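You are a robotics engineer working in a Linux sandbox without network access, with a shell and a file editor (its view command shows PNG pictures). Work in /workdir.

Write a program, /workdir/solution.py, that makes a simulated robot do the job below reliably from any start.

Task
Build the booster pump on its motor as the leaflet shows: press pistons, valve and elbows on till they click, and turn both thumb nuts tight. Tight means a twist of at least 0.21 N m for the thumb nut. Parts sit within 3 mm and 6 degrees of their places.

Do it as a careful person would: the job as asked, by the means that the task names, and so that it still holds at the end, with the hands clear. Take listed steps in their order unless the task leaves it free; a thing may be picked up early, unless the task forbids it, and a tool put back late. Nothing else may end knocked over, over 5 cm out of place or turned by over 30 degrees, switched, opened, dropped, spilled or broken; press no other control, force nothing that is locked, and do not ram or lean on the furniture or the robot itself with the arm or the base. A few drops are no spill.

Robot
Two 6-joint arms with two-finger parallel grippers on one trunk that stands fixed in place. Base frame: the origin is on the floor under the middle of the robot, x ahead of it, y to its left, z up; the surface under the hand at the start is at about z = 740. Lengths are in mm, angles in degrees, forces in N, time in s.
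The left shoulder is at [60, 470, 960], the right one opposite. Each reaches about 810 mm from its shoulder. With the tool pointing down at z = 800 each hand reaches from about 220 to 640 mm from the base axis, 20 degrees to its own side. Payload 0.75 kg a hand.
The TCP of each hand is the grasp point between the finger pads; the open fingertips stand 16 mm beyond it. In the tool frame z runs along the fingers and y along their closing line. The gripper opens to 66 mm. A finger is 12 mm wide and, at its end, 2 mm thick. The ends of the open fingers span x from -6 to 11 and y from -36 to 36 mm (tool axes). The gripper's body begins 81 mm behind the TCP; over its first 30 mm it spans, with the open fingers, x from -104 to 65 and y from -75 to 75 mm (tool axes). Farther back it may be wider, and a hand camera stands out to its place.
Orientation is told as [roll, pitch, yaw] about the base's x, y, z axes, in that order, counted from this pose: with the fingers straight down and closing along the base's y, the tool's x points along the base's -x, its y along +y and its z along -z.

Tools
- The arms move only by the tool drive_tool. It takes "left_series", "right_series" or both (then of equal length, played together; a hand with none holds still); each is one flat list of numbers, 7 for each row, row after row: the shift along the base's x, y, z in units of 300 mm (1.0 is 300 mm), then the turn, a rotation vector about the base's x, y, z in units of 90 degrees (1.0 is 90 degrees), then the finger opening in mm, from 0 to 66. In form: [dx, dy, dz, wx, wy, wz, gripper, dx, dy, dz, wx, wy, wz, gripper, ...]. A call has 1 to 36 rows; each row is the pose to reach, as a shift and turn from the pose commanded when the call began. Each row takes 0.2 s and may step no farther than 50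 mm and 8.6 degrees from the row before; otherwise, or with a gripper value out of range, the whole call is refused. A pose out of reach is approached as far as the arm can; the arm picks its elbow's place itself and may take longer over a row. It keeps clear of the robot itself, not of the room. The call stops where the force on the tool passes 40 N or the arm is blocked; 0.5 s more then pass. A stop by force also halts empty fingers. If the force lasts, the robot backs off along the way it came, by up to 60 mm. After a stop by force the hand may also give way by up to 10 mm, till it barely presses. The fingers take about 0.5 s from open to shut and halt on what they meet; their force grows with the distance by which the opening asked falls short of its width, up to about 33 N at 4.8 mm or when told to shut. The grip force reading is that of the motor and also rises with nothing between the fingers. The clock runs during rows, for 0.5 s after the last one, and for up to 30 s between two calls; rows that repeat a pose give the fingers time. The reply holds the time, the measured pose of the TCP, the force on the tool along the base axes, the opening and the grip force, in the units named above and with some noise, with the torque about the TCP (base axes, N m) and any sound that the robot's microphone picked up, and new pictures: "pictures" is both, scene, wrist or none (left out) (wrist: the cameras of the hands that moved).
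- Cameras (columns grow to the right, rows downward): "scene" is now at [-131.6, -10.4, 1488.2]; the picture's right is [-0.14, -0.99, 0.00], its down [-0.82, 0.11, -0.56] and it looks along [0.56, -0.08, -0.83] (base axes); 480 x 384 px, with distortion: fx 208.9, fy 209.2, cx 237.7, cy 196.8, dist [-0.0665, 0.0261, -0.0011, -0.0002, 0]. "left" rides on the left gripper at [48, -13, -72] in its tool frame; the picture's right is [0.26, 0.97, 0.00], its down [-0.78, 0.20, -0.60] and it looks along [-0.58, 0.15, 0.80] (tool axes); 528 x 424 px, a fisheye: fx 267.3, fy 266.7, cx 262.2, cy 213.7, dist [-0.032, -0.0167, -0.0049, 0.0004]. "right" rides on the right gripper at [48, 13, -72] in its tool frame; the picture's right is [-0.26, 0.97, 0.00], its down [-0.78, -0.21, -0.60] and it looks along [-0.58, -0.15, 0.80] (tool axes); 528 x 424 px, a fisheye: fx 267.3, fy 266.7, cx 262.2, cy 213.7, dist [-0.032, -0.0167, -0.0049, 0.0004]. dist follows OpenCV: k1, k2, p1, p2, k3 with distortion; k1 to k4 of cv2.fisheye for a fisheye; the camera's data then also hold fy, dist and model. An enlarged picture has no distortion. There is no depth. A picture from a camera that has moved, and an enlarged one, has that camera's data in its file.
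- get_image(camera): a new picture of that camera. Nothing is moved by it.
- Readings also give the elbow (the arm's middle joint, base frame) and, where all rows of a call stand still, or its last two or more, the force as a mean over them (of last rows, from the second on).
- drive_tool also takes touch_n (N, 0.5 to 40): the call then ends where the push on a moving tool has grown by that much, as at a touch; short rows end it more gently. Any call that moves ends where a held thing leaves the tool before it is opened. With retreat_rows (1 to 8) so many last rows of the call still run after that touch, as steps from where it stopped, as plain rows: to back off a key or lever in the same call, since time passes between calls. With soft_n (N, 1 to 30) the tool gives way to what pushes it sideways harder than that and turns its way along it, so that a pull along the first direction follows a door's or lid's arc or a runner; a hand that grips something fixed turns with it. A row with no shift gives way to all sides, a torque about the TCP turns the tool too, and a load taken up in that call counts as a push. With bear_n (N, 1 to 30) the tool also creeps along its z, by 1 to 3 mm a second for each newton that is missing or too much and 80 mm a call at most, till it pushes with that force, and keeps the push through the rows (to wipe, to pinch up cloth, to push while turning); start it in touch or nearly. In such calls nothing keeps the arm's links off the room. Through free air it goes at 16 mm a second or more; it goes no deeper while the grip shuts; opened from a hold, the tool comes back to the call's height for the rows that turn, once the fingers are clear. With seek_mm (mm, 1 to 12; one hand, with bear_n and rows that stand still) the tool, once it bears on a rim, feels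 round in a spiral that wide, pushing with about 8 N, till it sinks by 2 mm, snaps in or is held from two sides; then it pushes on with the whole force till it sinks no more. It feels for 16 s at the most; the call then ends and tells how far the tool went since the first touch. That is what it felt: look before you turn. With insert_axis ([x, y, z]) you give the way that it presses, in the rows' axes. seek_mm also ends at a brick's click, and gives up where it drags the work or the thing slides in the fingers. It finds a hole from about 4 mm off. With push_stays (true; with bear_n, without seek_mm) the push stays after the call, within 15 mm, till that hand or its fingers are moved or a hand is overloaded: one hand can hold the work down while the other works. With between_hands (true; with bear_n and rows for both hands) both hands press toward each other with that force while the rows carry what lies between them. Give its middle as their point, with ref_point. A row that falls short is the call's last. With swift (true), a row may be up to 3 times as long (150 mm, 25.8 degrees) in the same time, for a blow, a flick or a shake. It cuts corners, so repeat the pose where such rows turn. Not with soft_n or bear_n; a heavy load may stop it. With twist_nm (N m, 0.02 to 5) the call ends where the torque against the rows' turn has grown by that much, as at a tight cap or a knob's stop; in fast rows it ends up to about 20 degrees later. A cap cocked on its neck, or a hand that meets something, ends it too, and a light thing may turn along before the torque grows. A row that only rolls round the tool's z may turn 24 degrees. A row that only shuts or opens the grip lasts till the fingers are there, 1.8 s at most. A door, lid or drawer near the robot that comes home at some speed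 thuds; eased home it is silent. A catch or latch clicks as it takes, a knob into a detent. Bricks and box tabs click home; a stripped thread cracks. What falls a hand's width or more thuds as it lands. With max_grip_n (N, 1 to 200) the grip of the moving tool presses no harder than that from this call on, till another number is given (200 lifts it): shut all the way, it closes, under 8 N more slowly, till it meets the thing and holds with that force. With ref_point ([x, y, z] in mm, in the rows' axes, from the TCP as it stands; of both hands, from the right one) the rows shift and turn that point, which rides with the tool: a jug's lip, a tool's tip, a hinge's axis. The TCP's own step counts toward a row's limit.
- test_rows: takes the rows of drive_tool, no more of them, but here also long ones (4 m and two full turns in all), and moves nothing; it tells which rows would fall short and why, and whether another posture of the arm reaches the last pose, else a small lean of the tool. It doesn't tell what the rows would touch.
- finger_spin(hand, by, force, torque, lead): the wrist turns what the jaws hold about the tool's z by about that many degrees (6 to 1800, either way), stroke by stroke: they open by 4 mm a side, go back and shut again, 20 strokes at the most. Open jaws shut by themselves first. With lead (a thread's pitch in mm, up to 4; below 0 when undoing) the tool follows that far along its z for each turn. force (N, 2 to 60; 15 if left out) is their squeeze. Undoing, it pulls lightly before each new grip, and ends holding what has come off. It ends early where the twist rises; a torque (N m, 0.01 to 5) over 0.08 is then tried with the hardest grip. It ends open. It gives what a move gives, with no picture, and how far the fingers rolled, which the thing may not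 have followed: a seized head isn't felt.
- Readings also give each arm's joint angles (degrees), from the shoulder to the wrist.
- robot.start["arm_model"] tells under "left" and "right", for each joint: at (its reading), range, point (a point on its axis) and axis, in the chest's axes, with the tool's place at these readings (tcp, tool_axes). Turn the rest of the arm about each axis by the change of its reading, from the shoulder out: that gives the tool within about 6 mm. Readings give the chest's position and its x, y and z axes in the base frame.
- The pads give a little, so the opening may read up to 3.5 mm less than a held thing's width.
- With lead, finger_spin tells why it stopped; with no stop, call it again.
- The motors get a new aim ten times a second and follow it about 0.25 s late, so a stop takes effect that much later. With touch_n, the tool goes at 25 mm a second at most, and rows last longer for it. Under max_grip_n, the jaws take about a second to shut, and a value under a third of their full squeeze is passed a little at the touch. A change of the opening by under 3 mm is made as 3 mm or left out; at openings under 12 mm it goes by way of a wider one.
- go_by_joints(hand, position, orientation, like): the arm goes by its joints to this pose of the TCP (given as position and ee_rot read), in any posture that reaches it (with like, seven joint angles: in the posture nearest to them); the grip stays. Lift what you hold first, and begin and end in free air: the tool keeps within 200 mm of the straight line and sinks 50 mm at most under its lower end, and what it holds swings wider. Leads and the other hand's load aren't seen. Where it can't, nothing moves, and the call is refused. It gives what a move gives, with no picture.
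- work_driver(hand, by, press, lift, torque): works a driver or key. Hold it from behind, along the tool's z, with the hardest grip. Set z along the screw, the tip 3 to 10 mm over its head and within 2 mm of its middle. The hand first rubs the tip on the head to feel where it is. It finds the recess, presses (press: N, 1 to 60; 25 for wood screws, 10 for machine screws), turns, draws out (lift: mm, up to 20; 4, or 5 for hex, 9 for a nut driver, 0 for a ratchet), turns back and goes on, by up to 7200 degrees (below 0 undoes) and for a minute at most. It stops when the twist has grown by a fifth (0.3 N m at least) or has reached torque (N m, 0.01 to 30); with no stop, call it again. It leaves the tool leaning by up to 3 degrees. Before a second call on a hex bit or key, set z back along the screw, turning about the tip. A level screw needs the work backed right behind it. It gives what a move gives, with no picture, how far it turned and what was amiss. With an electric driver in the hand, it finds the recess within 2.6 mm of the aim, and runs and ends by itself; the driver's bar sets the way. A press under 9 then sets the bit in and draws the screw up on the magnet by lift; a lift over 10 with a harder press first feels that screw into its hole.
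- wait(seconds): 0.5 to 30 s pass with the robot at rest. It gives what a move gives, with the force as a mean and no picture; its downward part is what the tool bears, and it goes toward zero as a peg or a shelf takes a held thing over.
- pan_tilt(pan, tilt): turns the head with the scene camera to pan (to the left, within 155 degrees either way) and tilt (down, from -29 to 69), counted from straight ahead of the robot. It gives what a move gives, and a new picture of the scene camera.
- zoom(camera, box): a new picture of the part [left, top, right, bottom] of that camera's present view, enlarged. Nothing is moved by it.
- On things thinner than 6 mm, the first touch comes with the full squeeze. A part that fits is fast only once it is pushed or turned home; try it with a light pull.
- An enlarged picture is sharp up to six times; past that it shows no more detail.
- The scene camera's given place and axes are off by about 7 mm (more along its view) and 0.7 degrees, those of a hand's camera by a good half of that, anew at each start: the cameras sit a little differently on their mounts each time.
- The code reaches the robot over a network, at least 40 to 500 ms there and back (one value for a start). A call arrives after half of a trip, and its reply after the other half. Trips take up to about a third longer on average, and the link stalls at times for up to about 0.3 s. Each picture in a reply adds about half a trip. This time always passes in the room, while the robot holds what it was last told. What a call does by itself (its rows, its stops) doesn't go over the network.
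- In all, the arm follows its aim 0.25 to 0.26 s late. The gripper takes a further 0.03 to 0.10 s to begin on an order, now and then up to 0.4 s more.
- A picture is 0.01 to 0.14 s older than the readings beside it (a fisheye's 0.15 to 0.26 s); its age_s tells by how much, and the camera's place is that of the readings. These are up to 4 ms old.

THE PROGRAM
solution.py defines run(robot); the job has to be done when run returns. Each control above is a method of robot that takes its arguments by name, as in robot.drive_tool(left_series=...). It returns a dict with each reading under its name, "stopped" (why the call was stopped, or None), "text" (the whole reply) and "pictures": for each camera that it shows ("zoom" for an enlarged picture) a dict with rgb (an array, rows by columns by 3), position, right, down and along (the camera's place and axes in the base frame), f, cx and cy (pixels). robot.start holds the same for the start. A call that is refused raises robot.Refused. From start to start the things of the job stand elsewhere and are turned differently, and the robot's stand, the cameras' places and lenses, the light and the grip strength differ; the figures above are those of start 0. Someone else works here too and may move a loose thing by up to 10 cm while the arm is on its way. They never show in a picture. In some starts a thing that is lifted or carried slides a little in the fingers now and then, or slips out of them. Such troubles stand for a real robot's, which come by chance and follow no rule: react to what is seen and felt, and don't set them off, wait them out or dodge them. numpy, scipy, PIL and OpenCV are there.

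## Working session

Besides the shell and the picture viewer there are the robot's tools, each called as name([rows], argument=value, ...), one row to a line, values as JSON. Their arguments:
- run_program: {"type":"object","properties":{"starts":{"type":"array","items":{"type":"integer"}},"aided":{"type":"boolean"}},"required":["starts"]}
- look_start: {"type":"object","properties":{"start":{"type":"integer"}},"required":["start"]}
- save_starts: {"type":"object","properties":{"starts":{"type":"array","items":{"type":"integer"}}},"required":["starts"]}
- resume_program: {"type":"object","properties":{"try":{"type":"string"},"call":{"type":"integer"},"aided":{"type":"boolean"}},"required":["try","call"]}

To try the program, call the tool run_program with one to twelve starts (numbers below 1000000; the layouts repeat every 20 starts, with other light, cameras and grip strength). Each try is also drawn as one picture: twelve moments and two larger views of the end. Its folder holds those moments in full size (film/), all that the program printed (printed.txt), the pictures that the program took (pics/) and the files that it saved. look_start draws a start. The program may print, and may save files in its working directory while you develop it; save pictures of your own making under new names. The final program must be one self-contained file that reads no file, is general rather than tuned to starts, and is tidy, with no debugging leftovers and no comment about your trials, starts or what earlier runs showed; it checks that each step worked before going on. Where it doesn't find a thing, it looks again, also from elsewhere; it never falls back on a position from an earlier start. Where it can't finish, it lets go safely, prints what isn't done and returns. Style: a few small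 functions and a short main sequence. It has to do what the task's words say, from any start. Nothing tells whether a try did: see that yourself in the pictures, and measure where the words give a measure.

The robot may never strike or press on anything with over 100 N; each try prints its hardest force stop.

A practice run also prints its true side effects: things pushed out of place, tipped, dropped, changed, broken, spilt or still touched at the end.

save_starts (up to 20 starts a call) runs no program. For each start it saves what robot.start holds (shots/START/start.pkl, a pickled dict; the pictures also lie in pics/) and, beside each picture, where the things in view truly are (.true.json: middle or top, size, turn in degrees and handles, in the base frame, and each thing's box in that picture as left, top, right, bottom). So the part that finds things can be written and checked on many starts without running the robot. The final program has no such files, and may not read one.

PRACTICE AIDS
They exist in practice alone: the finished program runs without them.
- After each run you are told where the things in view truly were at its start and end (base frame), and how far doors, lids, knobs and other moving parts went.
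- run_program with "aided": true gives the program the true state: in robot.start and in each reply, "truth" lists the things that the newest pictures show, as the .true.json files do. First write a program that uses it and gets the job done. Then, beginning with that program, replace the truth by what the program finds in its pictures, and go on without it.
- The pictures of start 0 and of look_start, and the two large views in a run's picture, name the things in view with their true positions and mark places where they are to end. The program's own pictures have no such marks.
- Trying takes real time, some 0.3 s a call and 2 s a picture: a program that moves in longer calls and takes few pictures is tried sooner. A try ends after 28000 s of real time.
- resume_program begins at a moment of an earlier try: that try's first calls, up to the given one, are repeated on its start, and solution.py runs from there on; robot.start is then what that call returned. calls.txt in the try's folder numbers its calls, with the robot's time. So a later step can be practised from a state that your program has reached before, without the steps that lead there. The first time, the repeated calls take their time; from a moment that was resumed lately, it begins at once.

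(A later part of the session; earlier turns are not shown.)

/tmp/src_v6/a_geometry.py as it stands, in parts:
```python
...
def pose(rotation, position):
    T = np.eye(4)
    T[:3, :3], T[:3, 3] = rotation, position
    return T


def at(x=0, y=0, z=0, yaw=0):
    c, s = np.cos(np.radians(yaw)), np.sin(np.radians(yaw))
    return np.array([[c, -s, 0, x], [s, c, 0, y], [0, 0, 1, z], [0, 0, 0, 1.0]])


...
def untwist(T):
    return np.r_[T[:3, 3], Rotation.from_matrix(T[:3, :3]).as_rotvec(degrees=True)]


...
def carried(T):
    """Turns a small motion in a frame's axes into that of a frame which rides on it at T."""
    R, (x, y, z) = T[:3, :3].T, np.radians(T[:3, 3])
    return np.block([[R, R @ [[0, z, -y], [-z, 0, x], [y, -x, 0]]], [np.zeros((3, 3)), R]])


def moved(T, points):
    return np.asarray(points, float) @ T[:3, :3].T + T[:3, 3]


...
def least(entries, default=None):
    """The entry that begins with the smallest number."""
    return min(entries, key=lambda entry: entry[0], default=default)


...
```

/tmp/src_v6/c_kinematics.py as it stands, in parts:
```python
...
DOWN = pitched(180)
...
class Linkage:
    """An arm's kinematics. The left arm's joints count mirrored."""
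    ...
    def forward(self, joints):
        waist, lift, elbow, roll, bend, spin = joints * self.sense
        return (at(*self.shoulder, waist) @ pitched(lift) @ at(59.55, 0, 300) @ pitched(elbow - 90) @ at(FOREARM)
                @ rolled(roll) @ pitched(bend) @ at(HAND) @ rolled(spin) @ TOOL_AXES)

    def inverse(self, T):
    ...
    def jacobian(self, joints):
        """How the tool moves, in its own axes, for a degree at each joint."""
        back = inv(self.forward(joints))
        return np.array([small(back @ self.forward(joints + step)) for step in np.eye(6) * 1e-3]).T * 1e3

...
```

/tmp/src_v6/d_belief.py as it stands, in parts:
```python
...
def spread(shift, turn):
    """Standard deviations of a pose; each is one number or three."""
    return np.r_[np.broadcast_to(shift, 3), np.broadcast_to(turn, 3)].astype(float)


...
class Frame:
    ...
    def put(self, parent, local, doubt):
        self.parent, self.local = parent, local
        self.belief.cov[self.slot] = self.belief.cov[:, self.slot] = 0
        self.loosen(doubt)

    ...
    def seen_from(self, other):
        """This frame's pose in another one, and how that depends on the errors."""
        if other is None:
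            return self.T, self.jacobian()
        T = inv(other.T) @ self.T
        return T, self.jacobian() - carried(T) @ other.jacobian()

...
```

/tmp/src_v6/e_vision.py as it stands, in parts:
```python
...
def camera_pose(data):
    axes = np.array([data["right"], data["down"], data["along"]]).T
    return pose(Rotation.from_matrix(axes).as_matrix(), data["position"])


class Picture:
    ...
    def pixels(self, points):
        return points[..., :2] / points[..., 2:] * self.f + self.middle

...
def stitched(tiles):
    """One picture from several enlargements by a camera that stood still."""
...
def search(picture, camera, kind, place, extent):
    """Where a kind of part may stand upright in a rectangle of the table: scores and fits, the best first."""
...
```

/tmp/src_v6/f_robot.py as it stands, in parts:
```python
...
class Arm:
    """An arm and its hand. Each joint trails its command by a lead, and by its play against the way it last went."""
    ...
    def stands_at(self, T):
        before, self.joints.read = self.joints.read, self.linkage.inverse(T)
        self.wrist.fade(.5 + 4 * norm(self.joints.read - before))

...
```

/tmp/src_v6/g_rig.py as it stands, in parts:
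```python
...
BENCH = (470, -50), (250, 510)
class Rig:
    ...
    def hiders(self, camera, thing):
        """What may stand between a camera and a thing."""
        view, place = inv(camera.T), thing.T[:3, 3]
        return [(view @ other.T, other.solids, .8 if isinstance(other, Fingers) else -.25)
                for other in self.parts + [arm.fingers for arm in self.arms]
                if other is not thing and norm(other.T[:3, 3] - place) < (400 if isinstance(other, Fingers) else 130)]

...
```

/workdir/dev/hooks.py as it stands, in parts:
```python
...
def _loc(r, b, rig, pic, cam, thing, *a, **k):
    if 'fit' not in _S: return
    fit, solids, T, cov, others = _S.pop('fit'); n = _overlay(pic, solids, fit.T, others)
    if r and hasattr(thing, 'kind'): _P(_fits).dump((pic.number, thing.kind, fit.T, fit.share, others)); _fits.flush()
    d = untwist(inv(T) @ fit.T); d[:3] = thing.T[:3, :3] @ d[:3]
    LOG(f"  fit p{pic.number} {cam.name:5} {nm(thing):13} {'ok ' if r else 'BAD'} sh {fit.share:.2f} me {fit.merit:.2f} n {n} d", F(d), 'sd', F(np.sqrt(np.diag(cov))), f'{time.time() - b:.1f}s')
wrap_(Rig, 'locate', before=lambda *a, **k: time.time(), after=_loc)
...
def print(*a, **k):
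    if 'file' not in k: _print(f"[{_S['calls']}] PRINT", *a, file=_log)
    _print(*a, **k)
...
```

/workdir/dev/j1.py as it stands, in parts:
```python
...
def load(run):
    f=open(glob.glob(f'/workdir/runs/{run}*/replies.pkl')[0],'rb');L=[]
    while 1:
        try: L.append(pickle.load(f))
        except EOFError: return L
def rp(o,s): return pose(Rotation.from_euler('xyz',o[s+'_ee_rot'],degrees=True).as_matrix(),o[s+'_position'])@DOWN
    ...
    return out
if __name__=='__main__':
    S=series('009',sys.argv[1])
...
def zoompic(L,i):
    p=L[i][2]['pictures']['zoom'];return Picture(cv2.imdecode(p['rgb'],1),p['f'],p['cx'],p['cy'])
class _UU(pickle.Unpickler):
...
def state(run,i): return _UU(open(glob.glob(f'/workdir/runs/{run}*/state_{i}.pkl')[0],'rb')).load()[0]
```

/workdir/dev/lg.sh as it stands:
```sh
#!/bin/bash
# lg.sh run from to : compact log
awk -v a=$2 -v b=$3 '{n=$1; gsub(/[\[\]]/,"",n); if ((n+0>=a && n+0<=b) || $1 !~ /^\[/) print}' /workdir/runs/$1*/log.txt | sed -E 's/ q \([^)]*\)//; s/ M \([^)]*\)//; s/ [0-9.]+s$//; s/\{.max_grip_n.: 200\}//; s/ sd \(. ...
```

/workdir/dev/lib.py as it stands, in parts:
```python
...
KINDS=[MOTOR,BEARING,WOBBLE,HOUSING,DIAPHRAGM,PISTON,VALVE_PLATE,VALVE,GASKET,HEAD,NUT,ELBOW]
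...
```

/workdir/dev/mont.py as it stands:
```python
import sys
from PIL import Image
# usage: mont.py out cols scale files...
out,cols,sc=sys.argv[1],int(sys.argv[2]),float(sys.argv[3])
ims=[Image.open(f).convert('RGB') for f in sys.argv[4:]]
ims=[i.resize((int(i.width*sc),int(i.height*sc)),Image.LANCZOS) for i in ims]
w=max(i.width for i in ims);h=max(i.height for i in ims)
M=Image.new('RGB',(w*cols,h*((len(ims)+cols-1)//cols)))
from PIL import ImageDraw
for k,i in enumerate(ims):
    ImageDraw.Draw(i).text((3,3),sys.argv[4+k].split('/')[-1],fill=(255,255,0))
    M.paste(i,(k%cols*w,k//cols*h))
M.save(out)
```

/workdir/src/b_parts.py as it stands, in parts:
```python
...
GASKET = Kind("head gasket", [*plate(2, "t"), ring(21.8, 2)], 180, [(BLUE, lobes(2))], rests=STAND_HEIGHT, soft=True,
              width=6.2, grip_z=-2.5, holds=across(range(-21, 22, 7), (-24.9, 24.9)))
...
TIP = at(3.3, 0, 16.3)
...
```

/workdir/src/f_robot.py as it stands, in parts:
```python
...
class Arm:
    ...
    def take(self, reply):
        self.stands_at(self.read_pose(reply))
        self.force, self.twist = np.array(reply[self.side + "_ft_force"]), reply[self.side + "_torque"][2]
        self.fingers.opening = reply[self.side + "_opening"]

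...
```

```bash
cd /workdir; for f in runs/*/log.txt; do grep -H -E "left the tool|thud|slid|not where it was" $f | grep -v -e "-- slide" | cut -c6-150 | awk 'NR<=5'; done | sed 's/log.txt//' | cut -c1-140; for d in runs/0[1-4]*; do [ -f $d/log.txt ] && echo -n "$(basename $d):$(grep -c -e '-- pick' $d/log.txt) "; done
```

```text
021_start0/:[551] STOPPED stopped in row 5 (left hand): the held thing left the tool; the commanded pose is now the measured one
021_start0/:[551] TEXT stopped in row 5 (left hand): the held thing left the tool; the commanded pose is now the measured one
028_start0/:[554] STOPPED stopped in row 1 (left hand): the held thing left the tool; the commanded pose is now the measured one
028_start0/:[554] TEXT stopped in row 1 (left hand): the held thing left the tool; the commanded pose is now the measured one
028_start0/:[559] KEY heard thud
028_start0/:[559] TEXT heard: thud
032_start0/:[714] STOPPED stopped in row 3 (right hand): the held thing left the tool; the commanded pose is now the measured one
032_start0/:[714] TEXT stopped in row 3 (right hand): the held thing left the tool; the commanded pose is now the measured one
036_start5/:[585] KEY heard thud
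036_start5/:[585] TEXT heard: thud
036_start5/:[600] PRINT Trouble: the motor is not where it was.
036_start5/:    rig.lose(rig.motor, "is not where it was")
036_start8/:[390] STOPPED stopped in row 4 (right hand): the held thing left the tool; the commanded pose is now the measured one
036_start8/:[390] TEXT stopped in row 4 (right hand): the held thing left the tool; the commanded pose is now the measured one
036_start8/:[653] STOPPED stopped in row 8 (right hand): the held thing left the tool; the commanded pose is now the measured one
036_start8/:[653] KEY heard thud
036_start8/:[653] TEXT heard: thud
037_start20/:[963] KEY heard thud
037_start20/:[963] TEXT heard: thud
037_start26/:[592] STOPPED stopped in row 4 (right hand): the held thing left the tool; the commanded pose is now the measured one
037_start26/:[592] TEXT stopped in row 4 (right hand): the held thing left the tool; the commanded pose is now the measured one
037_start26/:[892] STOPPED stopped in row 7 (right hand): the held thing left the tool; the commanded pose is now the measured one
037_start26/:[892] TEXT stopped in row 7 (right hand): the held thing left the tool; the commanded pose is now the measured one
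037_start26/:[908] STOPPED stopped in row 8 (right hand): the held thing left the tool; the commanded pose is now the measured one
037_start29/:[781] PRINT Trouble: the thumb nut is not where it was.
037_start29/:[951] STOPPED stopped in row 6 (right hand): the held thing left the tool; the commanded pose is now the measured one
037_start29/:[951] TEXT stopped in row 6 (right hand): the held thing left the tool; the commanded pose is now the measured one
037_start29/:[1012] PRINT Trouble: the elbow is not where it was.
037_start32/:[248] KEY heard thud
037_start32/:[248] TEXT heard: thud
037_start32/:[269] KEY heard thud
037_start32/:[269] TEXT heard: thud
037_start32/:[275] PRINT Trouble: the diaphragm is not where it was.
039_start52/:[424] STOPPED stopped in row 2 (right hand): the held thing left the tool; the commanded pose is now the measured one
039_start52/:[424] TEXT stopped in row 2 (right hand): the held thing left the tool; the commanded pose is now the measured one
040_start63/:[190] PRINT Trouble: the piston is not where it was.
040_start63/:[603] STOPPED stopped in row 4 (left hand): the held thing left the tool; the commanded pose is now the measured one
040_start63/:[603] TEXT stopped in row 4 (left hand): the held thing left the tool; the commanded pose is now the measured one
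040_start63/:[674] PRINT Trouble: the thumb nut is not where it was.
040_start63/:[682] PRINT Trouble: the motor is not where it was.
040_start66/:[74] PRINT Trouble: the wobble plate is not where it was.
040_start66/:[470] STOPPED stopped in row 8 (left hand): the held thing left the tool; the commanded pose is now the measured one
040_start66/:[470] KEY heard thud
040_start66/:[470] TEXT heard: thud
040_start66/:[470] TEXT stopped in row 8 (left hand): the held thing left the tool; the commanded pose is now the measured one
040_start72/:[985] STOPPED stopped in row 5 (right hand): the held thing left the tool; the commanded pose is now the measured one
040_start72/:[985] TEXT stopped in row 5 (right hand): the held thing left the tool; the commanded pose is now the measured one
040_start72/:[1012] STOPPED stopped in row 4 (right hand): the held thing left the tool; the commanded pose is now the measured one
040_start72/:[1012] TEXT stopped in row 4 (right hand): the held thing left the tool; the commanded pose is now the measured one
040_start79/:[148] PRINT Trouble: the drive housing is not where it was.
040_start79/:[714] STOPPED stopped in row 7 (right hand): the held thing left the tool; the commanded pose is now the measured one
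040_start79/:[714] TEXT stopped in row 7 (right hand): the held thing left the tool; the commanded pose is now the measured one
040_start79/:[723] STOPPED stopped in row 7 (right hand): the held thing left the tool; the commanded pose is now the measured one
040_start79/:[723] TEXT stopped in row 7 (right hand): the held thing left the tool; the commanded pose is now the measured one
010_start0:0 011_start0:0 012_start0:5 013_start0:0 014_start0:0 015_start0:1 016_start0:1 017_start0:3 018_start0:0 019_start0:1 021_start0:2 028_start0:3 029_start0:2 030_start0:1 031_start0:1 032_start0:0 033_start0:0 034_start0:0 035_start0:0 036_start0:10 036_start12:5 036_start5:15 036_start8:22 037_start20:15 037_start26:16 037_start29:18 037_start32:9 038_start0:0 039_start21:4 039_start35:8 039_start46:4 039_start52:7 040_start63:14 040_start66:15 040_start72:19 040_start79:20 
```

```bash
cd /workdir; dev/lg.sh 040_start66 455 500 170; echo; dev/lg.sh 036_start8 386 391 150;  dev/lg.sh 036_start8 645 654 150; dev/lg.sh 037_start26 588 593 150; dev/lg.sh 039_start52 420 425 150
```

```text
[456]   fit p455 right outlet valve  ok  sh 0.86 me 0.85 n 126 d (-0.7 -0.3 0.8 -0.0 0.1 -0.6)
[456]   fit p455 right valve plate   ok  sh 0.67 me 0.66 n 133 d (0.2 0.4 0.5 0.0 -0.0 -0.0)
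[456]   fit p455 right motor         BAD sh 0.00 me 0.00 n 0 d (0.0 -0.0 0.0 0.0 0.0 -0.0)
[456]   fit p456 left  outlet valve  ok  sh 0.72 me 0.72 n 111 d (0.4 0.3 -0.7 0.1 0.0 0.1)
[456]   fit p456 left  valve plate   ok  sh 0.85 me 0.84 n 256 d (-0.3 0.3 0.0 -0.0 0.0 -0.1)
[456]   fit p456 left  motor         ok  sh 0.89 me 0.88 n 155 d (0.3 -0.3 -0.2 0.1 -0.0 0.0)
[456] SEAT outlet valve (0.1 -0.1 0.3 0.1 -0.0 -0.7)
[456] ==== checkpoint 10 real
[456]       motor (516.2 -36.4 851.2 0.1 -0.2 -43.5)
[456]       drive housing (0.5 -0.3 0.2 -0.0 0.0 -0.2)
[456]       valve plate (0.1 0.8 23.4 -0.1 0.0 0.2)
[456]       diaphragm (0.5 0.4 19.8 -0.1 0.0 0.0)
[456]       piston (-10.3 -10.6 23.3 -0.1 0.0 0.7)
[456]       piston (-10.3 11.7 23.2 -0.1 0.0 0.4)
[456]       cam bearing (0.4 0.1 0.5 -0.1 0.1 3.0)
[456]       piston (11.8 -10.4 23.2 -0.1 0.0 0.1)
[456]       piston (11.8 11.7 23.1 -0.1 0.0 0.6)
[456]       outlet valve (0.3 0.7 38.6 -0.1 0.0 -0.6)
[456]       wobble plate (0.6 -0.1 4.1 0.0 -0.0 -0.2)
[456] ==== step 10 head gasket t624
[456] plan left head gasket 8.0 lean 40 heading 14
[457] R t627 Fingers to (518.1 -34.4 944.9) err (-0.2 -0.3 0.6) rot (0.1 -0.0 0.0) F (-5.5 -5.4 -2.4) M 0.02 g 16.6 
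[458] R t631 Fingers to (377.6 -143.7 1023.3) err (3.1 3.0 5.6) rot (-0.0 -0.1 0.3) F (2.7 2.6 1.0) M -0.03 g 66.0 
[458] -- pick
[459] L t635 Fingers to (619.9 215.7 803.6) err (-3.8 -3.3 -1.8) rot (-0.0 -0.9 -1.4) F (-3.7 2.8 1.5) M 0.0 g 17.6 
[460]   fit p460 left  head gasket   ok  sh 0.97 me 0.96 n 229 d (-0.6 0.6 0.6 0.0 -0.1 -0.2)
[461] L t637 Fingers to (619.2 216.1 769.3) err (1.3 0.1 -1.2) rot (-0.1 -0.2 0.1) F (-2.5 2.3 1.3) M 0.06 g 17.6 
[462]   fit p462 left  head gasket   ok  sh 0.97 me 0.96 n 206 d (0.0 0.3 0.2 -0.1 -0.1 -0.1)
[462]   fit p462 left  Fingers       ok  sh 0.89 me 0.89 n 174 d (0.0 0.0 0.0 -0.0 -0.0 -0.0)
[463] L t639 Fingers to (619.2 216.2 763.3) err (0.3 0.2 0.9) rot (-0.0 0.2 0.2) F (-1.8 1.3 1.0) M -0.03 g 17.6 
[464] L t640 Fingers to (619.2 216.2 753.8) err (0.2 0.1 0.8) rot (-0.2 -0.0 0.1) F (1.1 -0.4 2.1) M 0.13 g 17.6 
[465] L t641 Fingers to (619.2 216.2 752.8) err (-0.2 0.4 -0.3) rot (-0.1 -0.0 0.1) F (-0.5 0.5 1.3) M 0.06 g 17.6 
[466] L t642 tips (619.1 216.3 752.3) F (-1.8 1.3 3.8) M 0.09 g 4.1 
[467] L t644 head gasket to (608.5 239.0 797.2) err (-2.6 0.8 -9.4) rot (0.7 1.0 -0.1) F (4.3 -2.9 -3.3) M -0.07 g 4.1 
[467] -- bring_over
[468]   fit p468 left  head gasket   ok  sh 0.98 me 0.97 n 123 d (0.0 0.0 -0.3 0.5 -0.4 -0.9)
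[469] L t646 head gasket to (606.2 240.3 802.0) err (-0.7 -0.8 -0.7) rot (-0.0 0.0 -0.3) F (3.8 -2.8 -2.5) M -0.09 g 4.1 
[470] STOPPED stopped in row 8 (left hand): the held thing left the tool; the commanded pose is now the measured one
[470] KEY heard thud
[470] TEXT heard: thud
[470] TEXT stopped in row 8 (left hand): the held thing left the tool; the commanded pose is now the measured one
[470] PRINT Trouble: the head gasket slipped out of the fingers.
[470] -- stand_back
[470] -- let_go
[471] L t649 head gasket to (516.0 -36.4 950.6) err (83.1 179.1 -87.8) rot (0.5 0.2 31.4) F (-0.3 0.3 0.0) M 0.03 g 10.0 
[472] L t650 Fingers to (603.1 118.1 891.6) err (2.6 -1.9 2.7) rot (0.0 0.2 0.4) F (1.4 -1.3 -3.4) M -0.06 g 10.0 
[473] L t655 Fingers to (380.0 470.0 990.0) err (1.8 -2.7 14.4) rot (-0.8 -1.5 0.0) F (3.7 -0.5 0.2) M -0.01 g 66.0 
[474] R t660 Fingers to (380.0 -470.0 990.0) err (1.2 -0.9 0.2) rot (-0.4 -0.1 -0.3) F (3.3 -0.2 0.8) M -0.01 g 66.0 
[474] -- find
[482]   fit p482 scene head gasket   ok  sh 0.57 me 0.56 n 229 d (16.9 4.2 -17.1 -1.5 1.5 -1.1)
[482] found scene head gasket (605 171 742) (169)
[482] plan left head gasket 7.2 lean 40 heading -166
[483] R t670 Fingers to (377.5 -143.7 1023.2) err (-2.3 -3.2 -2.3) rot (-0.3 0.4 -0.1) F (-0.6 -1.6 0.0) M 0.01 g 66.0 
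[483] -- pick
[484] L t675 Fingers to (610.3 146.8 838.3) err (-4.5 1.8 -6.5) rot (0.4 0.4 -1.0) F (-2.5 2.7 1.1) M 0.05 g 17.6 
[485] L t676 Fingers to (610.3 146.8 796.5) err (0.1 0.7 0.9) rot (-0.0 -0.2 -0.0) F (-3.5 2.5 1.9) M 0.09 g 17.6 
[486]   fit p486 left  head gasket   BAD sh 0.34 me 0.33 n 229 d (1.4 1.3 -1.0 -0.0 0.0 -2.1)
[487]   fit p487 left  head gasket   BAD sh 0.33 me 0.32 n 229 d (0.4 2.0 1.9 0.0 -0.1 -4.1)
[487] PRINT Trouble: the head gasket is not where it was.
[487] -- stand_back
[487] -- let_go
[488] L t678 tips (611.5 146.3 797.3) F (-2.4 1.6 1.5) M 0.01 g 27.6 
[489] L t680 Fingers to (611.5 146.3 827.3) err (-1.5 0.3 -12.8) rot (0.8 1.0 0.1) F (0.2 -0.3 -3.4) M -0.07 g 27.6 
[490] L t681 Fingers to (610.0 146.7 838.6) err (0.6 -0.9 -1.9) rot (-0.0 0.0 -0.2) F (1.6 0.2 -2.8) M -0.05 g 27.6 
[491] L t686 Fingers to (380.0 470.0 990.0) err (1.9 -1.9 14.8) rot (-0.4 -1.6 0.4) F (3.1 -0.4 0.5) M -0.02 g 65.6 
[492] R t690 Fingers to (380.0 -470.0 990.0) err (3.3 -0.3 1.3) rot (0.0 -0.3 0.0) F (3.3 1.0 -0.2) M -0.01 g 66.0 
[492] -- find

[386]   fit p386 right outlet valve  ok  sh 0.84 me 0.83 n 128 d (-0.8 -0.5 0.7 -0.0 -0.1 0.1)
[386]   fit p386 right Fingers       ok  sh 0.91 me 0.91 n 113 d (0.1 0.0 -0.1 -0.0 0.0 -0.0)
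[387] R t535 Fingers to (346.3 -265.2 760.8) err (-0.2 -0.3 0.5) rot (0.1 0.0 -0.0) F (0.8 0.2 1.4) M 0.05 g 21.8 
[388] R t536 Fingers to (346.3 -265.2 748.6) err (-0.9 0.1 -0.2) rot (-0.2 -0.1 0.3) F (0.1 0.3 1.1) M -0.02 g 21.8 
[389] R t538 tips (344.8 -264.6 748.1) F (0.4 0.4 2.1) M 0.03 g 8.8 
[390] STOPPED stopped in row 4 (right hand): the held thing left the tool; the commanded pose is now the measured one
[390] TEXT stopped in row 4 (right hand): the held thing left the tool; the commanded pose is now the measured one
[390] PRINT Trouble: the outlet valve slipped out of the fingers.
[390] -- stand_back
[390] -- let_go
[391] R t540 outlet valve to (346.6 -265.1 789.1) err (-2.2 -1.6 -15.3) rot (-0.3 0.9 -0.4) F (-1.0 -1.4 -0.2) M 0.0 g 18.7 
[645] R t842 tips (393.3 -70.5 897.2) F (-0.5 0.4 12.1) M -0.03 g 54.8 
[646] R t842 tips (393.2 -70.4 897.2) F (-0.5 -0.5 15.0) M 0.0 g 54.8 
[647] R t843 tips (393.1 -70.3 897.3) F (-0.7 0.0 5.1) M -0.02 g 54.8 
[647] -- let_go
[648] R t845 tips (393.0 -70.3 897.2) F (1.3 1.3 1.1) M 0.03 g 59.8 
[649] R t846 Fingers to (393.0 -70.3 927.2) err (-1.0 -1.4 -9.1) rot (-0.9 0.7 -0.0) F (1.2 1.2 -2.1) M -0.03 g 59.8 
[649] felt True
[649] -- measure
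[651]   fit p650 right pump head     ok  sh 0.91 me 0.91 n 334 d (0.4 0.8 0.3 0.1 0.4 -0.1)
[651]   fit p650 right motor         ok  sh 0.85 me 0.84 n 215 d (-0.4 -0.2 0.0 -0.0 0.0 -0.0)
[651]   fit p651 left  pump head     ok  sh 0.85 me 0.85 n 261 d (0.3 -0.2 -0.5 0.2 -0.1 0.1)
[651]   fit p651 left  motor         ok  sh 0.88 me 0.88 n 206 d (0.0 -0.1 -0.0 -0.0 -0.0 0.0)
[651] paint 0.75
[651] paint 0.67
[651] SEAT pump head (0.5 0.8 1.0 0.2 0.3 -0.0)
[651] ==== checkpoint 12 real
[651]       motor (393.1 -71.1 851.2 0.0 -0.1 -17.1)
[651]       drive housing (0.5 -0.6 0.2 -0.0 0.1 0.1)
[651]       valve plate (-0.1 -0.5 23.7 -0.1 0.1 0.0)
[651]       wobble plate (-0.3 -0.1 4.0 0.0 0.0 0.1)
[651]       head gasket (0.6 0.9 38.5 -0.1 0.0 -0.4)
[651]       piston (-10.4 -10.2 23.4 -0.0 0.1 -0.7)
[651]       pump head (0.9 0.5 40.3 0.1 0.1 0.0)
[651]       cam bearing (0.8 0.0 0.2 -0.0 -0.0 -0.6)
[651]       piston (-10.5 11.7 23.4 -0.0 0.1 -1.5)
[651]       piston (11.3 -10.3 23.3 -0.0 0.1 -2.1)
[651]       piston (11.5 11.5 23.2 -0.0 0.1 1.0)
[651]       diaphragm (0.1 0.8 20.0 -0.0 0.1 -0.0)
[651]       outlet valve (0.0 -0.5 38.8 -0.1 0.1 -0.0)
[651] ==== step 12 thumb nut t846
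[651] plan right thumb nut 1.0 lean 0 heading 51
[651] -- pick
[652] R t850 Fingers to (392.5 -72.0 944.9) err (-0.8 0.2 -3.8) rot (0.1 0.1 0.4) F (0.9 1.4 -2.4) M -0.03 g 42.2 
[653] STOPPED stopped in row 8 (right hand): the held thing left the tool; the commanded pose is now the measured one
[653] KEY heard thud
[653] TEXT heard: thud
[653] TEXT stopped in row 8 (right hand): the held thing left the tool; the commanded pose is now the measured one
[653] R t853 Fingers to (346.3 -422.2 804.7) err (81.4 281.4 150.9) rot (3.9 -1.4 -57.9) F (2.3 1.9 1.0) M -0.02 g 37.0 
[653] PRINT Trouble: the right arm was stopped.
[653] -- stand_back
[654] L t858 Fingers to (380.0 470.0 990.0) err (0.4 2.1 0.9) rot (0.7 -0.3 1.0) F (2.7 -0.2 -0.3) M 0.02 g 13.4 
[588] R t844 Fingers to (609.7 -219.3 751.5) err (-0.3 -0.8 -1.7) rot (0.4 0.1 -0.0) F (1.9 1.5 -0.6) M -0.11 g 65.9 
[589] R t845 tips (609.7 -220.1 749.7) F (0.2 0.3 0.5) M -0.03 g 53.6 
[590] R t847 pump head to (606.5 -218.6 788.7) err (-1.0 -1.8 -7.8) rot (-0.6 0.6 -0.0) F (2.5 2.8 -3.6) M 0.06 g 53.6 
[590] -- put_down
[591]   fit p591 right pump head     ok  sh 0.74 me 0.74 n 321 d (0.1 -0.8 -0.2 0.5 -0.4 0.7)
[592] STOPPED stopped in row 4 (right hand): the held thing left the tool; the commanded pose is now the measured one
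[592] TEXT stopped in row 4 (right hand): the held thing left the tool; the commanded pose is now the measured one
[592] PRINT Trouble: the pump head slipped out of the fingers.
[592] -- stand_back
[592] -- let_go
[593] R t851 pump head to (605.8 -220.8 840.8) err (-1.2 1.9 -11.4) rot (0.2 0.5 0.5) F (-2.1 -3.3 -0.3) M 0.08 g 10.0 
[420] R t627 diaphragm to (522.1 -74.0 919.9) err (0.1 -0.3 1.9) rot (-0.3 0.5 0.3) F (-0.3 -0.2 1.9) M -0.03 g 25.2 
[421] R t628 diaphragm to (522.1 -74.0 919.3) err (0.3 -0.4 0.7) rot (-0.3 0.6 -0.0) F (0.2 -0.7 1.0) M 0.01 g 25.2 
[421] -- measure
[423]   fit p422 right motor         ok  sh 0.65 me 0.64 n 169 d (-0.0 -0.1 0.3 -0.0 -0.0 0.0)
[423]   fit p423 left  motor         ok  sh 0.85 me 0.85 n 195 d (-0.1 0.3 0.1 0.0 -0.1 0.0)
[423] GUIDED True diaphragm (-0.4 0.4 -5.1 0.0 -0.8 0.0)
[423] -- slide
[424] STOPPED stopped in row 2 (right hand): the held thing left the tool; the commanded pose is now the measured one
[424] TEXT stopped in row 2 (right hand): the held thing left the tool; the commanded pose is now the measured one
[424] PRINT Trouble: the diaphragm slipped out of the fingers.
[424] -- stand_back
[424] -- let_go
[425] R t632 diaphragm to (522.1 -74.0 909.5) err (0.3 -1.9 -5.9) rot (-0.5 0.5 -0.2) F (-1.1 -0.2 -0.7) M -0.01 g 10.1 
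```

```bash
cd /workdir; cat dev/lib.py; python3 dev/mont.py /tmp/m.png 3 0.8 runs/040_start66/fit_0486.jpg runs/040_start66/fit_0460.jpg runs/040_start63/fit_0682.jpg; grep -E "found|-- find" runs/040_start66/log.txt | tail -12
```

```text
import glob,pickle,json,sys,time,os
from PIL import Image
for _f in sorted(glob.glob('/workdir/src/*.py')): exec(compile(open(_f).read(),_f,'exec'))
np.set_printoptions(precision=2,suppress=True,linewidth=200)
def loadpic(f):
    f=f.rsplit('.',1)[0];p=json.load(open(f+'.json'));p['rgb']=np.array(Image.open(f+'.png').convert('RGB'));return p
def overlay(im,pic,solids,T,others=(),sc=1):
    P,t=pic.outline(solids,T,others)
    if not len(P): return
    uv,n=pic.project(P,t,T);close=max(1,.2*pic.f/T[2,3]);d,g=pic.nearest_edges(uv,n,2*close)
    for u,ok in zip(uv,(g>0)&(abs(d)<close)): cv2.circle(im,tuple((((u+.5)*sc-.5)*16).astype(int).tolist()),14,(0,255,0) if ok else (255,0,0),-1,cv2.LINE_AA,4)
def canvas(pic,sc=1): return cv2.resize(pic.image.clip(0,255).astype(np.uint8),None,fx=sc,fy=sc,interpolation=cv2.INTER_CUBIC)
def save(name,ims,cols):
    h=max(i.shape[0] for i in ims);w=max(i.shape[1] for i in ims);M=np.zeros((h*((len(ims)+cols-1)//cols),w*cols,3),np.uint8)
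    for k,i in enumerate(ims): M[k//cols*h:k//cols*h+i.shape[0],k%cols*w:k%cols*w+i.shape[1]]=i
    cv2.imwrite(name,M[...,::-1])
KINDS=[MOTOR,BEARING,WOBBLE,HOUSING,DIAPHRAGM,PISTON,VALVE_PLATE,VALVE,GASKET,HEAD,NUT,ELBOW]
def truths(n): return json.load(open(f'/workdir/shots/{n%20}/pics/000_scene.true.json'))['things']
[10] found scene elbow (550 -300 744) (-90)
[10] found scene piston (437 -268 744) (-0)
[10] found scene outlet valve (485 -214 744) (-0)
[10] found scene elbow (581 -357 744) (-89)
[78] -- find
[86] found scene wobble plate (602 -279 741) (90)
[474] -- find
[482] found scene head gasket (605 171 742) (169)
[492] -- find
[550] found left head gasket (606 171 748) (168)
[560] -- find
[618] found left head gasket (606 170 748) (168)
```

View /tmp/m.png

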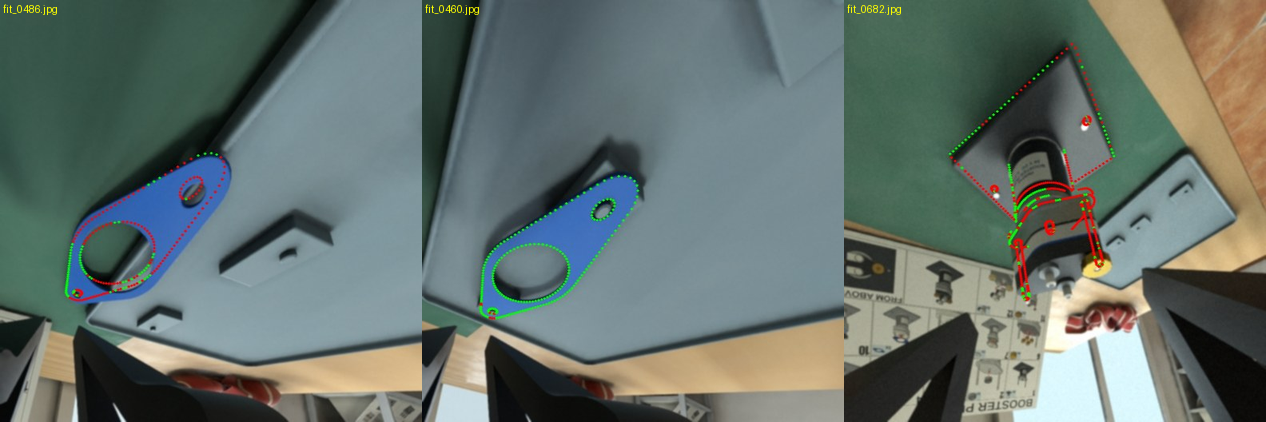

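```bash
cd /workdir; cat > dev/t1.py <<'E'
from j1 import *
L=load('040_start66');rig=state('040_start66',10)
g=next(p for p in rig.parts if p.kind is GASKET)
def at_pic(rig,L,i,arm):
    t=L[i][2]['pictures']['zoom'];arm.stands_at(camera_pose(t)@inv(arm.mount))
    j=i
    while arm.side+'_opening' not in L[j][2]: j-=1
    arm.fingers.opening=L[j][2][arm.side+'_opening'];return zoompic(L,i)
if __name__=='__main__':
  ims=[]
  for i in [486,487]+[i for i,(n,kw,o) in enumerate(L) if i>550 and n=='zoom' and kw['camera']=='left' and i<560]:
    for tilt in (4,8,12):
        pic=at_pic(rig,L,i,rig.left);cam=rig.left.camera
        g.put(None,at(605,171,745,169),spread((4,4,6),(tilt,tilt,5)))
        T,H=g.seen_from(cam);t0=time.time()
        fit=pic.fit(g.solids,T,H@rig.belief.cov@H.T,rig.hiders(cam,g))
        print(i,tilt,f'{fit.share:.2f}',untwist(at(yaw=-169)@pose((cam.T@fit.T)[:3,:3],0))[3:],(cam.T@fit.T)[:3,3],f'{time.time()-t0:.1f}s')
E
dev/py t1.py; grep -h -E "fit p.* (ok|BAD)" runs/040_start*/log.txt | awk '{k=$5; for(i=1;i<=NF;i++) if($i=="me") m=$(i+1); b=int(m*10); c[k,b]++; ks[k]=1} END{for(k in ks){printf "%-10s",k; for(b=0;b<10;b++) printf "%4d",c[k,b]; print ""}}'
```

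```text
486 4 0.99 [-17.26  -4.08  -1.39] [603.81 171.49 748.57] 0.1s
486 8 0.99 [-17.41  -4.08  -1.41] [603.82 171.5  748.55] 0.1s
486 12 0.99 [-17.47  -4.08  -1.42] [603.84 171.5  748.53] 0.1s
487 4 0.98 [-17.22  -4.08  -1.42] [603.77 171.39 748.71] 0.1s
487 8 0.99 [-17.4   -4.08  -1.45] [603.78 171.4  748.69] 0.1s
487 12 0.99 [-17.44  -4.07  -1.46] [603.78 171.4  748.68] 0.1s
554 4 0.98 [-17.27  -4.05  -1.47] [603.84 171.85 749.04] 0.1s
554 8 0.98 [-17.46  -4.02  -1.51] [603.87 171.86 749.  ] 0.1s
554 12 0.98 [-17.49  -4.01  -1.52] [603.87 171.86 749.  ] 0.1s
555 4 0.98 [-17.19  -4.07  -1.43] [603.63 171.88 748.85] 0.1s
555 8 0.97 [-17.36  -4.08  -1.45] [603.64 171.88 748.84] 0.1s
555 12 0.97 [-17.42  -4.09  -1.46] [603.64 171.89 748.83] 0.1s
wobble       1   0   0   0   0   0   7  21  12  10
pump         0   0   0   0   0  10  16  64  40  15
piston       0   1   0   0   0   0   0   3  24 111
drive        0   0   0   1   2   2   0   0  15  38
motor       51   2  11   0   3  11  21 143 213  23
Fingers      0   0   0   0   0   0   0  11  22  37
thumb        1   2   0   0   0   0   0   1  22 114
elbow        0   0   0   0   0   3   4   7  26   4
outlet       0   0   0   0   0   0   3   9  17   1
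diaphragm    0   1   1   0   4  17  48  47  22   3
head         0   0   0   6   2   1   0   2   9  30
valve        0   0   0   0   0   1   4  10  15  48
cam          0   1   1   0   0   0   0   2   7  26
```

```bash
cd /workdir; cat > dev/t2.py <<'E'
from j1 import *
def pano(L,first):
    tiles=[];i=first
    while L[i][0]!='zoom' or L[i][1]['camera']!='scene': i+=1
    while L[i][0]=='zoom' and L[i][1]['camera']=='scene':
        p=dict(L[i][2]['pictures']['zoom']);p['rgb']=cv2.imdecode(p['rgb'],1);tiles.append(p);i+=1
    return stitched(tiles)
if __name__=='__main__':
  for run,cp,first in (('040_start66',10,474),('040_start79',2,148),('040_start63',4,190),('040_start72',1,68),('037_start29',14,1012)):
    L=load(run)
    try: rig=state(run,cp);pic=pano(L,first)
    except Exception as e: print(run,e);continue
    print(run)
    for k in KINDS:
        s=''
        for score,fit in search(pic,rig.scene.T,k,*BENCH)[:7]:
            if score<.22: continue
            T=rig.scene.T@fit.T;mid=pic.pixels(moved(fit.T,[0,0,k.height/2]))
            d,p=least((norm(pic.pixels(moved(inv(rig.scene.T)@p.T,[0,0,p.kind.height/2]))-mid)*fit.T[2,3]/pic.f,p) for p in rig.parts)
            s+=f' {score:.2f}:{"SAME" if p.kind is k else p.kind.name[:7]}@{d:.0f}'
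        print(f'  {k.name:14}',s)
E
dev/py t2.py
```

```text
040_start66
  motor           0.40:SAME@1 0.39:SAME@0 0.39:SAME@1 0.27:outlet @23 0.25:outlet @23 0.25:outlet @20
  cam bearing     0.48:pump he@17 0.44:pump he@17 0.44:piston@169 0.42:pump he@17 0.40:SAME@68 0.38:SAME@68 0.35:piston@97
  wobble plate   
  drive housing   0.49:diaphra@4 0.46:diaphra@4 0.45:diaphra@4 0.42:diaphra@2 0.38:piston@5 0.37:piston@6 0.33:cam bea@3
  diaphragm       0.52:pump he@1 0.51:pump he@1 0.50:pump he@1 0.30:pump he@7 0.26:pump he@10 0.25:pump he@24
  piston         
  valve plate     0.29:piston@10 0.29:drive h@5 0.27:piston@8 0.26:SAME@6 0.26:SAME@6 0.25:SAME@6 0.24:piston@4
  outlet valve    0.28:SAME@2 0.26:head ga@191 0.25:piston@2 0.23:head ga@219
  head gasket     0.37:SAME@68 0.26:SAME@68 0.25:SAME@67
  pump head       0.77:SAME@0 0.36:SAME@4 0.27:SAME@29 0.27:SAME@33 0.24:SAME@7
  thumb nut       0.88:SAME@0 0.86:SAME@0 0.86:SAME@0 0.82:SAME@0 0.78:SAME@0
  elbow           0.71:SAME@0 0.71:SAME@0 0.43:SAME@0 0.41:SAME@0 0.41:SAME@0 0.36:SAME@0 0.28:SAME@20
040_start79
  motor           0.72:SAME@0 0.71:SAME@0 0.70:SAME@0 0.69:SAME@0
  cam bearing     0.52:pump he@17 0.52:pump he@17 0.48:pump he@17 0.46:motor@130 0.43:motor@206 0.42:motor@209 0.38:motor@199
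  wobble plate    0.33:SAME@9 0.31:cam bea@3 0.31:cam bea@1 0.29:cam bea@3 0.28:cam bea@1 0.27:cam bea@2 0.27:SAME@4
  drive housing   0.82:diaphra@117 0.64:valve p@4 0.44:diaphra@117 0.44:diaphra@117 0.35:valve p@9 0.34:valve p@9 0.27:valve p@5
  diaphragm       0.79:SAME@0 0.78:SAME@0 0.78:SAME@0 0.77:SAME@0 0.52:pump he@1 0.50:pump he@1 0.30:pump he@5
  piston          0.85:SAME@0 0.81:SAME@0 0.77:SAME@0 0.75:SAME@0
  valve plate     0.94:SAME@0 0.94:SAME@0 0.93:SAME@0 0.92:SAME@0 0.92:SAME@0 0.92:SAME@0 0.51:SAME@0
  outlet valve    0.78:SAME@0 0.32:valve p@161 0.28:valve p@195 0.28:valve p@150 0.23:valve p@150
  head gasket     0.96:SAME@0 0.49:SAME@0 0.47:SAME@0
  pump head       0.84:SAME@0 0.37:SAME@4 0.35:SAME@4 0.33:diaphra@1 0.32:SAME@28 0.24:SAME@9 0.23:SAME@103
  thumb nut       0.92:SAME@1 0.90:SAME@0 0.86:SAME@0 0.86:SAME@0
  elbow           0.56:SAME@0 0.52:SAME@0 0.39:SAME@0 0.39:SAME@0 0.38:SAME@0 0.35:SAME@0 0.29:SAME@0
040_start63
  motor           0.24:SAME@109
  cam bearing     0.57:pump he@18 0.55:pump he@17 0.55:pump he@18 0.51:motor@90 0.45:motor@128 0.45:motor@91 0.42:pump he@192
  wobble plate   
  drive housing   0.66:valve p@5 0.63:valve p@5 0.39:valve p@8 0.30:valve p@12 0.27:valve p@8 0.26:valve p@238 0.24:valve p@19
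  diaphragm       0.45:pump he@1 0.45:pump he@1 0.35:SAME@7 0.28:cam bea@6 0.27:cam bea@11 0.24:drive h@6 0.24:pump he@29
  piston          0.94:SAME@25 0.85:SAME@0 0.80:SAME@0 0.79:SAME@0
  valve plate     0.95:SAME@1 0.95:SAME@1 0.94:SAME@1 0.53:SAME@1 0.52:SAME@1 0.50:SAME@1 0.50:SAME@1
  outlet valve    0.79:SAME@0 0.28:valve p@175 0.25:valve p@141 0.25:valve p@180 0.23:valve p@131
  head gasket     0.91:SAME@2 0.90:SAME@2 0.53:SAME@2 0.47:SAME@2 0.43:SAME@2
  pump head       0.83:SAME@0 0.37:SAME@4 0.37:SAME@4 0.35:SAME@4 0.29:SAME@30 0.24:cam bea@5
  thumb nut       0.87:SAME@0 0.86:SAME@0 0.86:SAME@0 0.86:SAME@0
  elbow           0.73:SAME@0 0.67:SAME@0 0.60:SAME@0 0.47:SAME@0 0.34:SAME@0 0.34:SAME@0 0.32:SAME@0
040_start72 list index out of range
037_start29
  motor           0.26:thumb n@229 0.23:thumb n@157 0.22:thumb n@137
  cam bearing     0.48:thumb n@79 0.48:thumb n@100 0.46:thumb n@195 0.44:thumb n@112 0.44:thumb n@174 0.42:SAME@69 0.41:thumb n@118
  wobble plate   
  drive housing   0.25:thumb n@93 0.24:thumb n@520 0.23:thumb n@445 0.23:thumb n@452
  diaphragm       0.31:thumb n@227 0.31:thumb n@131 0.30:thumb n@232 0.29:piston@10 0.25:thumb n@144 0.25:thumb n@110 0.23:cam bea@20
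  piston         
  valve plate     0.24:thumb n@142
  outlet valve    0.30:thumb n@408 0.29:thumb n@456 0.28:thumb n@424 0.26:thumb n@444 0.24:thumb n@380 0.22:thumb n@418
  head gasket    
  pump head       0.33:thumb n@140 0.26:thumb n@159 0.25:thumb n@67 0.24:thumb n@149 0.24:SAME@7 0.24:thumb n@54 0.22:piston@12
  thumb nut       0.36:SAME@6 0.36:SAME@6 0.34:SAME@6 0.33:SAME@4 0.33:SAME@6 0.33:SAME@4 0.32:SAME@4
  elbow           0.77:SAME@1 0.73:SAME@1 0.50:SAME@1 0.49:SAME@1 0.37:SAME@1 0.34:SAME@1 0.32:SAME@1
```

```bash
cd /workdir; awk '{n=$1; gsub(/[\[\]]/,"",n); if (n+0>=704 && n+0<=737) print}' runs/040_start79/log.txt | grep -v -E "fit p|TEXT" | cut -c1-190
```

```text
[704] SEAT thumb nut (0.0 0.0 0.9 -0.1 0.1 -0.5)
[704] -- tighten
[706] L t1107 n24 Fingers to (380.0 470.0 990.0) err (4.2 3.7 7.5) rot (0.5 -0.2 0.4) F (4.1 -0.6 -0.1) M 0.01 g 66.0 q (0 -13 114 -3 69 -1) 
[707] R t1112 n22 Fingers to (517.7 -103.6 949.6) err (-2.4 -0.5 -0.4) rot (-0.5 1.7 0.5) F (-4.9 -3.2 -1.2) M -0.02 g 42.0 q (29 56 21 28 101 -82) 
[708] R t1114 n2 Fingers to (517.7 -103.6 947.2) err (-1.3 -1.9 -10.2) rot (-0.5 0.6 0.2) F (8.0 4.6 1.2) M 0.07 g 42.0 q (29 52 31 28 95 -85) 
[709] nut (-41.6 0.3 65.1) (25.0) motor (527.6 -145.8 851.4 0.0 -0.1 -76.4)
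[710] R t1116 n2 Fingers to (517.3 -103.6 925.5) err (0.5 -0.6 0.4) rot (-0.1 -0.0 0.1) F (8.7 4.5 0.0) M 0.06 g 42.0 q (29 51 35 28 91 -86) 
[711] R t1117 n1 Fingers to (517.3 -103.6 922.5) err (-0.4 -0.1 -1.9) rot (-0.2 0.3 -0.0) F (5.8 2.6 1.4) M 0.01 g 42.0 q (29 51 36 28 91 -86) 
[712] R t1119 n2 tips (516.4 -102.8 919.2) F (6.5 3.0 -0.8) M 0.06 g 26.5 q (29 51 37 28 90 -86) {'max_grip_n': 6}
[713] R t1122 n7 tips (517.0 -105.6 921.8) F (9.2 6.0 -2.8) M 0.04 g 26.5 q (34 31 71 16 55 -36) 
[714] STOPPED stopped in row 7 (right hand): the held thing left the tool; the commanded pose is now the measured one
[714] R t1125 n7 tips (515.5 -104.5 936.1) F (-1.8 -2.1 -1.5) M 0.02 g 9.5 q (43 31 70 -15 57 37) 
[715] R t1126 n2 tips (514.8 -104.8 935.3) F (-2.2 -3.0 -1.9) M -0.01 g 41.8 q (43 31 70 -14 57 37) {'max_grip_n': 200}
[716] R t1130 n14 tips (518.8 -100.9 940.3) F (-6.5 -3.4 -0.6) M -0.04 g 41.8 q (29 51 32 28 93 -84) 
[717] nut (-41.6 0.3 64.9) (5.1) motor (527.5 -145.8 851.4 0.0 -0.1 -76.3)
[718] R t1132 n1 Fingers to (517.1 -103.6 922.3) err (1.1 0.1 4.8) rot (-0.8 0.7 0.2) F (-2.2 -0.4 1.3) M -0.03 g 41.8 q (29 53 31 27 94 -85) 
[719] R t1133 n1 Fingers to (517.1 -103.6 922.3) err (-1.3 -0.6 -1.8) rot (-1.4 1.4 0.5) F (1.6 -0.2 1.3) M 0.03 g 41.8 q (29 53 31 27 94 -85) 
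[720] R t1134 n1 Fingers to (517.1 -103.6 922.3) err (0.1 -0.2 -3.3) rot (-1.3 1.2 0.2) F (-3.2 -1.7 -1.5) M 0.01 g 41.8 q (29 53 31 27 94 -85) 
[721] R t1136 n2 tips (516.7 -103.7 919.1) F (3.1 1.5 0.6) M 0.04 g 28.1 q (29 53 31 27 94 -85) {'max_grip_n': 6}
[722] R t1138 n7 tips (513.9 -111.7 919.2) F (8.0 5.9 0.9) M -0.03 g 26.7 q (34 30 75 17 52 -38) 
[723] STOPPED stopped in row 7 (right hand): the held thing left the tool; the commanded pose is now the measured one
[723] R t1141 n7 tips (505.9 -107.9 925.9) F (-4.0 -3.1 1.7) M -0.01 g 21.9 q (43 29 74 -13 55 33) 
[724] R t1142 n2 tips (507.6 -107.3 926.7) F (-0.5 -1.3 -0.9) M 0.0 g 42.0 q (43 29 74 -13 54 33) {'max_grip_n': 200}
[725] R t1146 n14 tips (518.1 -103.7 926.0) F (-6.6 -3.9 -1.3) M -0.05 g 42.0 q (29 50 36 28 91 -86) 
[726] nut (-41.7 0.3 64.6) (15.9) motor (527.4 -145.9 851.4 0.0 -0.1 -76.3)
[727] R t1148 n1 Fingers to (517.0 -103.6 922.1) err (1.3 -0.4 2.0) rot (0.3 0.2 0.0) F (-4.9 -2.1 -0.5) M -0.03 g 42.0 q (29 51 35 28 91 -86) 
[728] R t1150 n2 tips (516.7 -103.4 921.2) F (-0.5 -0.3 4.8) M 0.08 g 28.2 q (29 52 34 28 92 -86) {'max_grip_n': 6}
[729] STOPPED stopped in row 4 (right hand): the held thing left the tool; the commanded pose is now the measured one
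[729] R t1152 n7 tips (516.5 -109.8 916.0) F (2.0 2.1 0.3) M 0.0 g 26.5 q (30 37 63 25 66 -65) 
[730] R t1154 n2 tips (516.6 -109.9 915.9) F (-0.3 -0.5 -0.2) M -0.02 g 41.5 q (30 37 63 25 66 -65) {'max_grip_n': 200}
[731] R t1156 n4 tips (513.5 -104.4 919.8) F (-6.1 -2.9 -1.4) M 0.0 g 41.5 q (30 47 43 26 86 -88) 
[732] nut (-41.6 0.3 64.5) (23.0) motor (527.3 -145.9 851.4 0.0 -0.1 -76.4)
[733] R t1157 n1 Fingers to (516.9 -103.6 921.9) err (-0.5 0.7 -0.2) rot (-0.1 -2.6 0.2) F (-5.0 -4.1 0.0) M 0.05 g 41.5 q (30 47 42 26 86 -88) 
[734] R t1158 n1 Fingers to (516.9 -103.6 921.9) err (0.9 0.9 0.6) rot (-0.0 -2.9 0.1) F (-0.6 -0.5 0.3) M 0.05 g 41.5 q (30 47 42 26 86 -88) 
[735] R t1159 n1 Fingers to (516.9 -103.6 921.9) err (0.3 -1.4 0.2) rot (-0.3 -2.3 -0.2) F (-5.6 -2.9 -1.0) M -0.05 g 41.5 q (30 47 42 26 86 -88) 
[736] R t1162 n2 tips (517.3 -105.4 921.9) F (-2.3 -1.6 0.4) M -0.01 g 28.4 q (30 47 42 26 86 -87) {'max_grip_n': 6}
[737] R t1164 n7 tips (517.6 -104.4 919.8) F (2.0 0.3 2.9) M 0.07 g 28.6 q (34 32 69 15 57 -35) 
```

```bash
cd /workdir; cat > dev/t3.py <<'E'
from j1 import *
def ser(L,side):
    lk=Linkage([60,470 if side=='left' else -470,960]);out={}
    C=rp(L[0][2],side);C[:3,:3]=DOWN[:3,:3];c0=lk.inverse(C);way=np.zeros(6)
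    for i,(n,kw,o) in enumerate(L):
        rows=kw.get(side+'_series')
        if not rows: continue
        R=np.reshape(rows,(-1,7));P=[pose(Rotation.from_rotvec(r[3:6]*90,degrees=True).as_matrix()@C[:3,:3],C[:3,3]+r[:3]*300) for r in R]
        for p in P:
            c=lk.inverse(p);way=np.where(abs(c-c0)>.1,np.sign(c-c0),way);c0=c
        C=P[-1];ok=not(o['stopped'] or 'out of reach' in o['text'])
        if not ok: C=rp(o,side)
        out[i]=dict(q=lk.inverse(rp(o,side)),c=lk.inverse(C),ok=ok,n=len(R),kw=kw,way=way,g=R[-1,6])
    return lk,out
np.set_printoptions(precision=1)
for run in sys.argv[1:]:
  L=load(run)
  for side in ('left','right'):
    lk,S=ser(L,side);idx=sorted(S);E={k:[] for k in ('raw','pinv','cart')}
    JJ=lambda q:(lk.forward(q)[:3,:3]@(carried(TIP)@lk.jacobian(q))[:3])
    for a,i in enumerate(idx):
        if S[i]['kw'].get('max_grip_n')!=6: continue
        s0=S[idx[a-1]];lead=s0['c']-s0['q']-s0['way']*Arm.PLAY;J0=JJ(s0['q']);row=[]
        for j in idx[a+1:]:
            s=S[j]
            if s['g']>0 or not s['ok']: break
            act=s['c']-s['q']-s['way']*Arm.PLAY;J=JJ(s['q'])
            E['raw'].append(J@(lead-act));E['pinv'].append(J@(np.linalg.pinv(J0)@J0@lead-act));E['cart'].append(J0@lead-J@act)
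    if E['raw']:
        print(run,side,len(E['raw']))
        for k,v in E.items(): v=np.array(v);print('   ',k,'mean',v.mean(0),'sd',v.std(0),'zmin/max',v[:,2].min().round(1),v[:,2].max().round(1),'latmax',norm(v[:,:2],axis=1).max().round(1))
E
dev/py t3.py 040_start79 040_start72 040_start63 037_start29
```

```text
040_start79 right 91
    raw mean [-1.  -0.3 -0.3] sd [1.8 1.3 3.8] zmin/max -5.7 8.7 latmax 10.2
    pinv mean [-0.7 -0.1 -0.9] sd [1.9 1.  4.2] zmin/max -6.7 8.6 latmax 5.2
    cart mean [-0.7 -0.2 -0.9] sd [1.9 1.  4.2] zmin/max -6.7 8.6 latmax 5.3
040_start72 right 97
    raw mean [-1.1  0.2 -2.9] sd [2.1 1.  2.6] zmin/max -9.3 7.2 latmax 6.4
    pinv mean [-0.5  0.3 -3.5] sd [2.1 0.9 2.5] zmin/max -9.8 5.9 latmax 6.0
    cart mean [-0.3 -0.3 -3.8] sd [1.9 1.1 2.5] zmin/max -9.4 6.7 latmax 5.2
040_start63 left 40
    raw mean [ 1.  -0.2  6. ] sd [1.2 1.6 2.8] zmin/max -0.6 10.5 latmax 6.0
    pinv mean [ 0.9 -0.1  5.9] sd [1.2 1.6 2.8] zmin/max -0.6 10.5 latmax 5.9
    cart mean [ 0.9 -0.1  5.9] sd [1.2 1.6 2.8] zmin/max -0.6 10.5 latmax 5.9
037_start29 right 78
    raw mean [-0.6  0.1 -2.2] sd [2.4 1.8 3.2] zmin/max -10.8 7.7 latmax 9.5
    pinv mean [-0.1  0.4 -2.8] sd [2.2 1.5 3.1] zmin/max -10.8 6.8 latmax 7.2
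    cart mean [ 0.1 -0.2 -3. ] sd [2.  1.6 3.1] zmin/max -10.9 5.5 latmax 7.1
```

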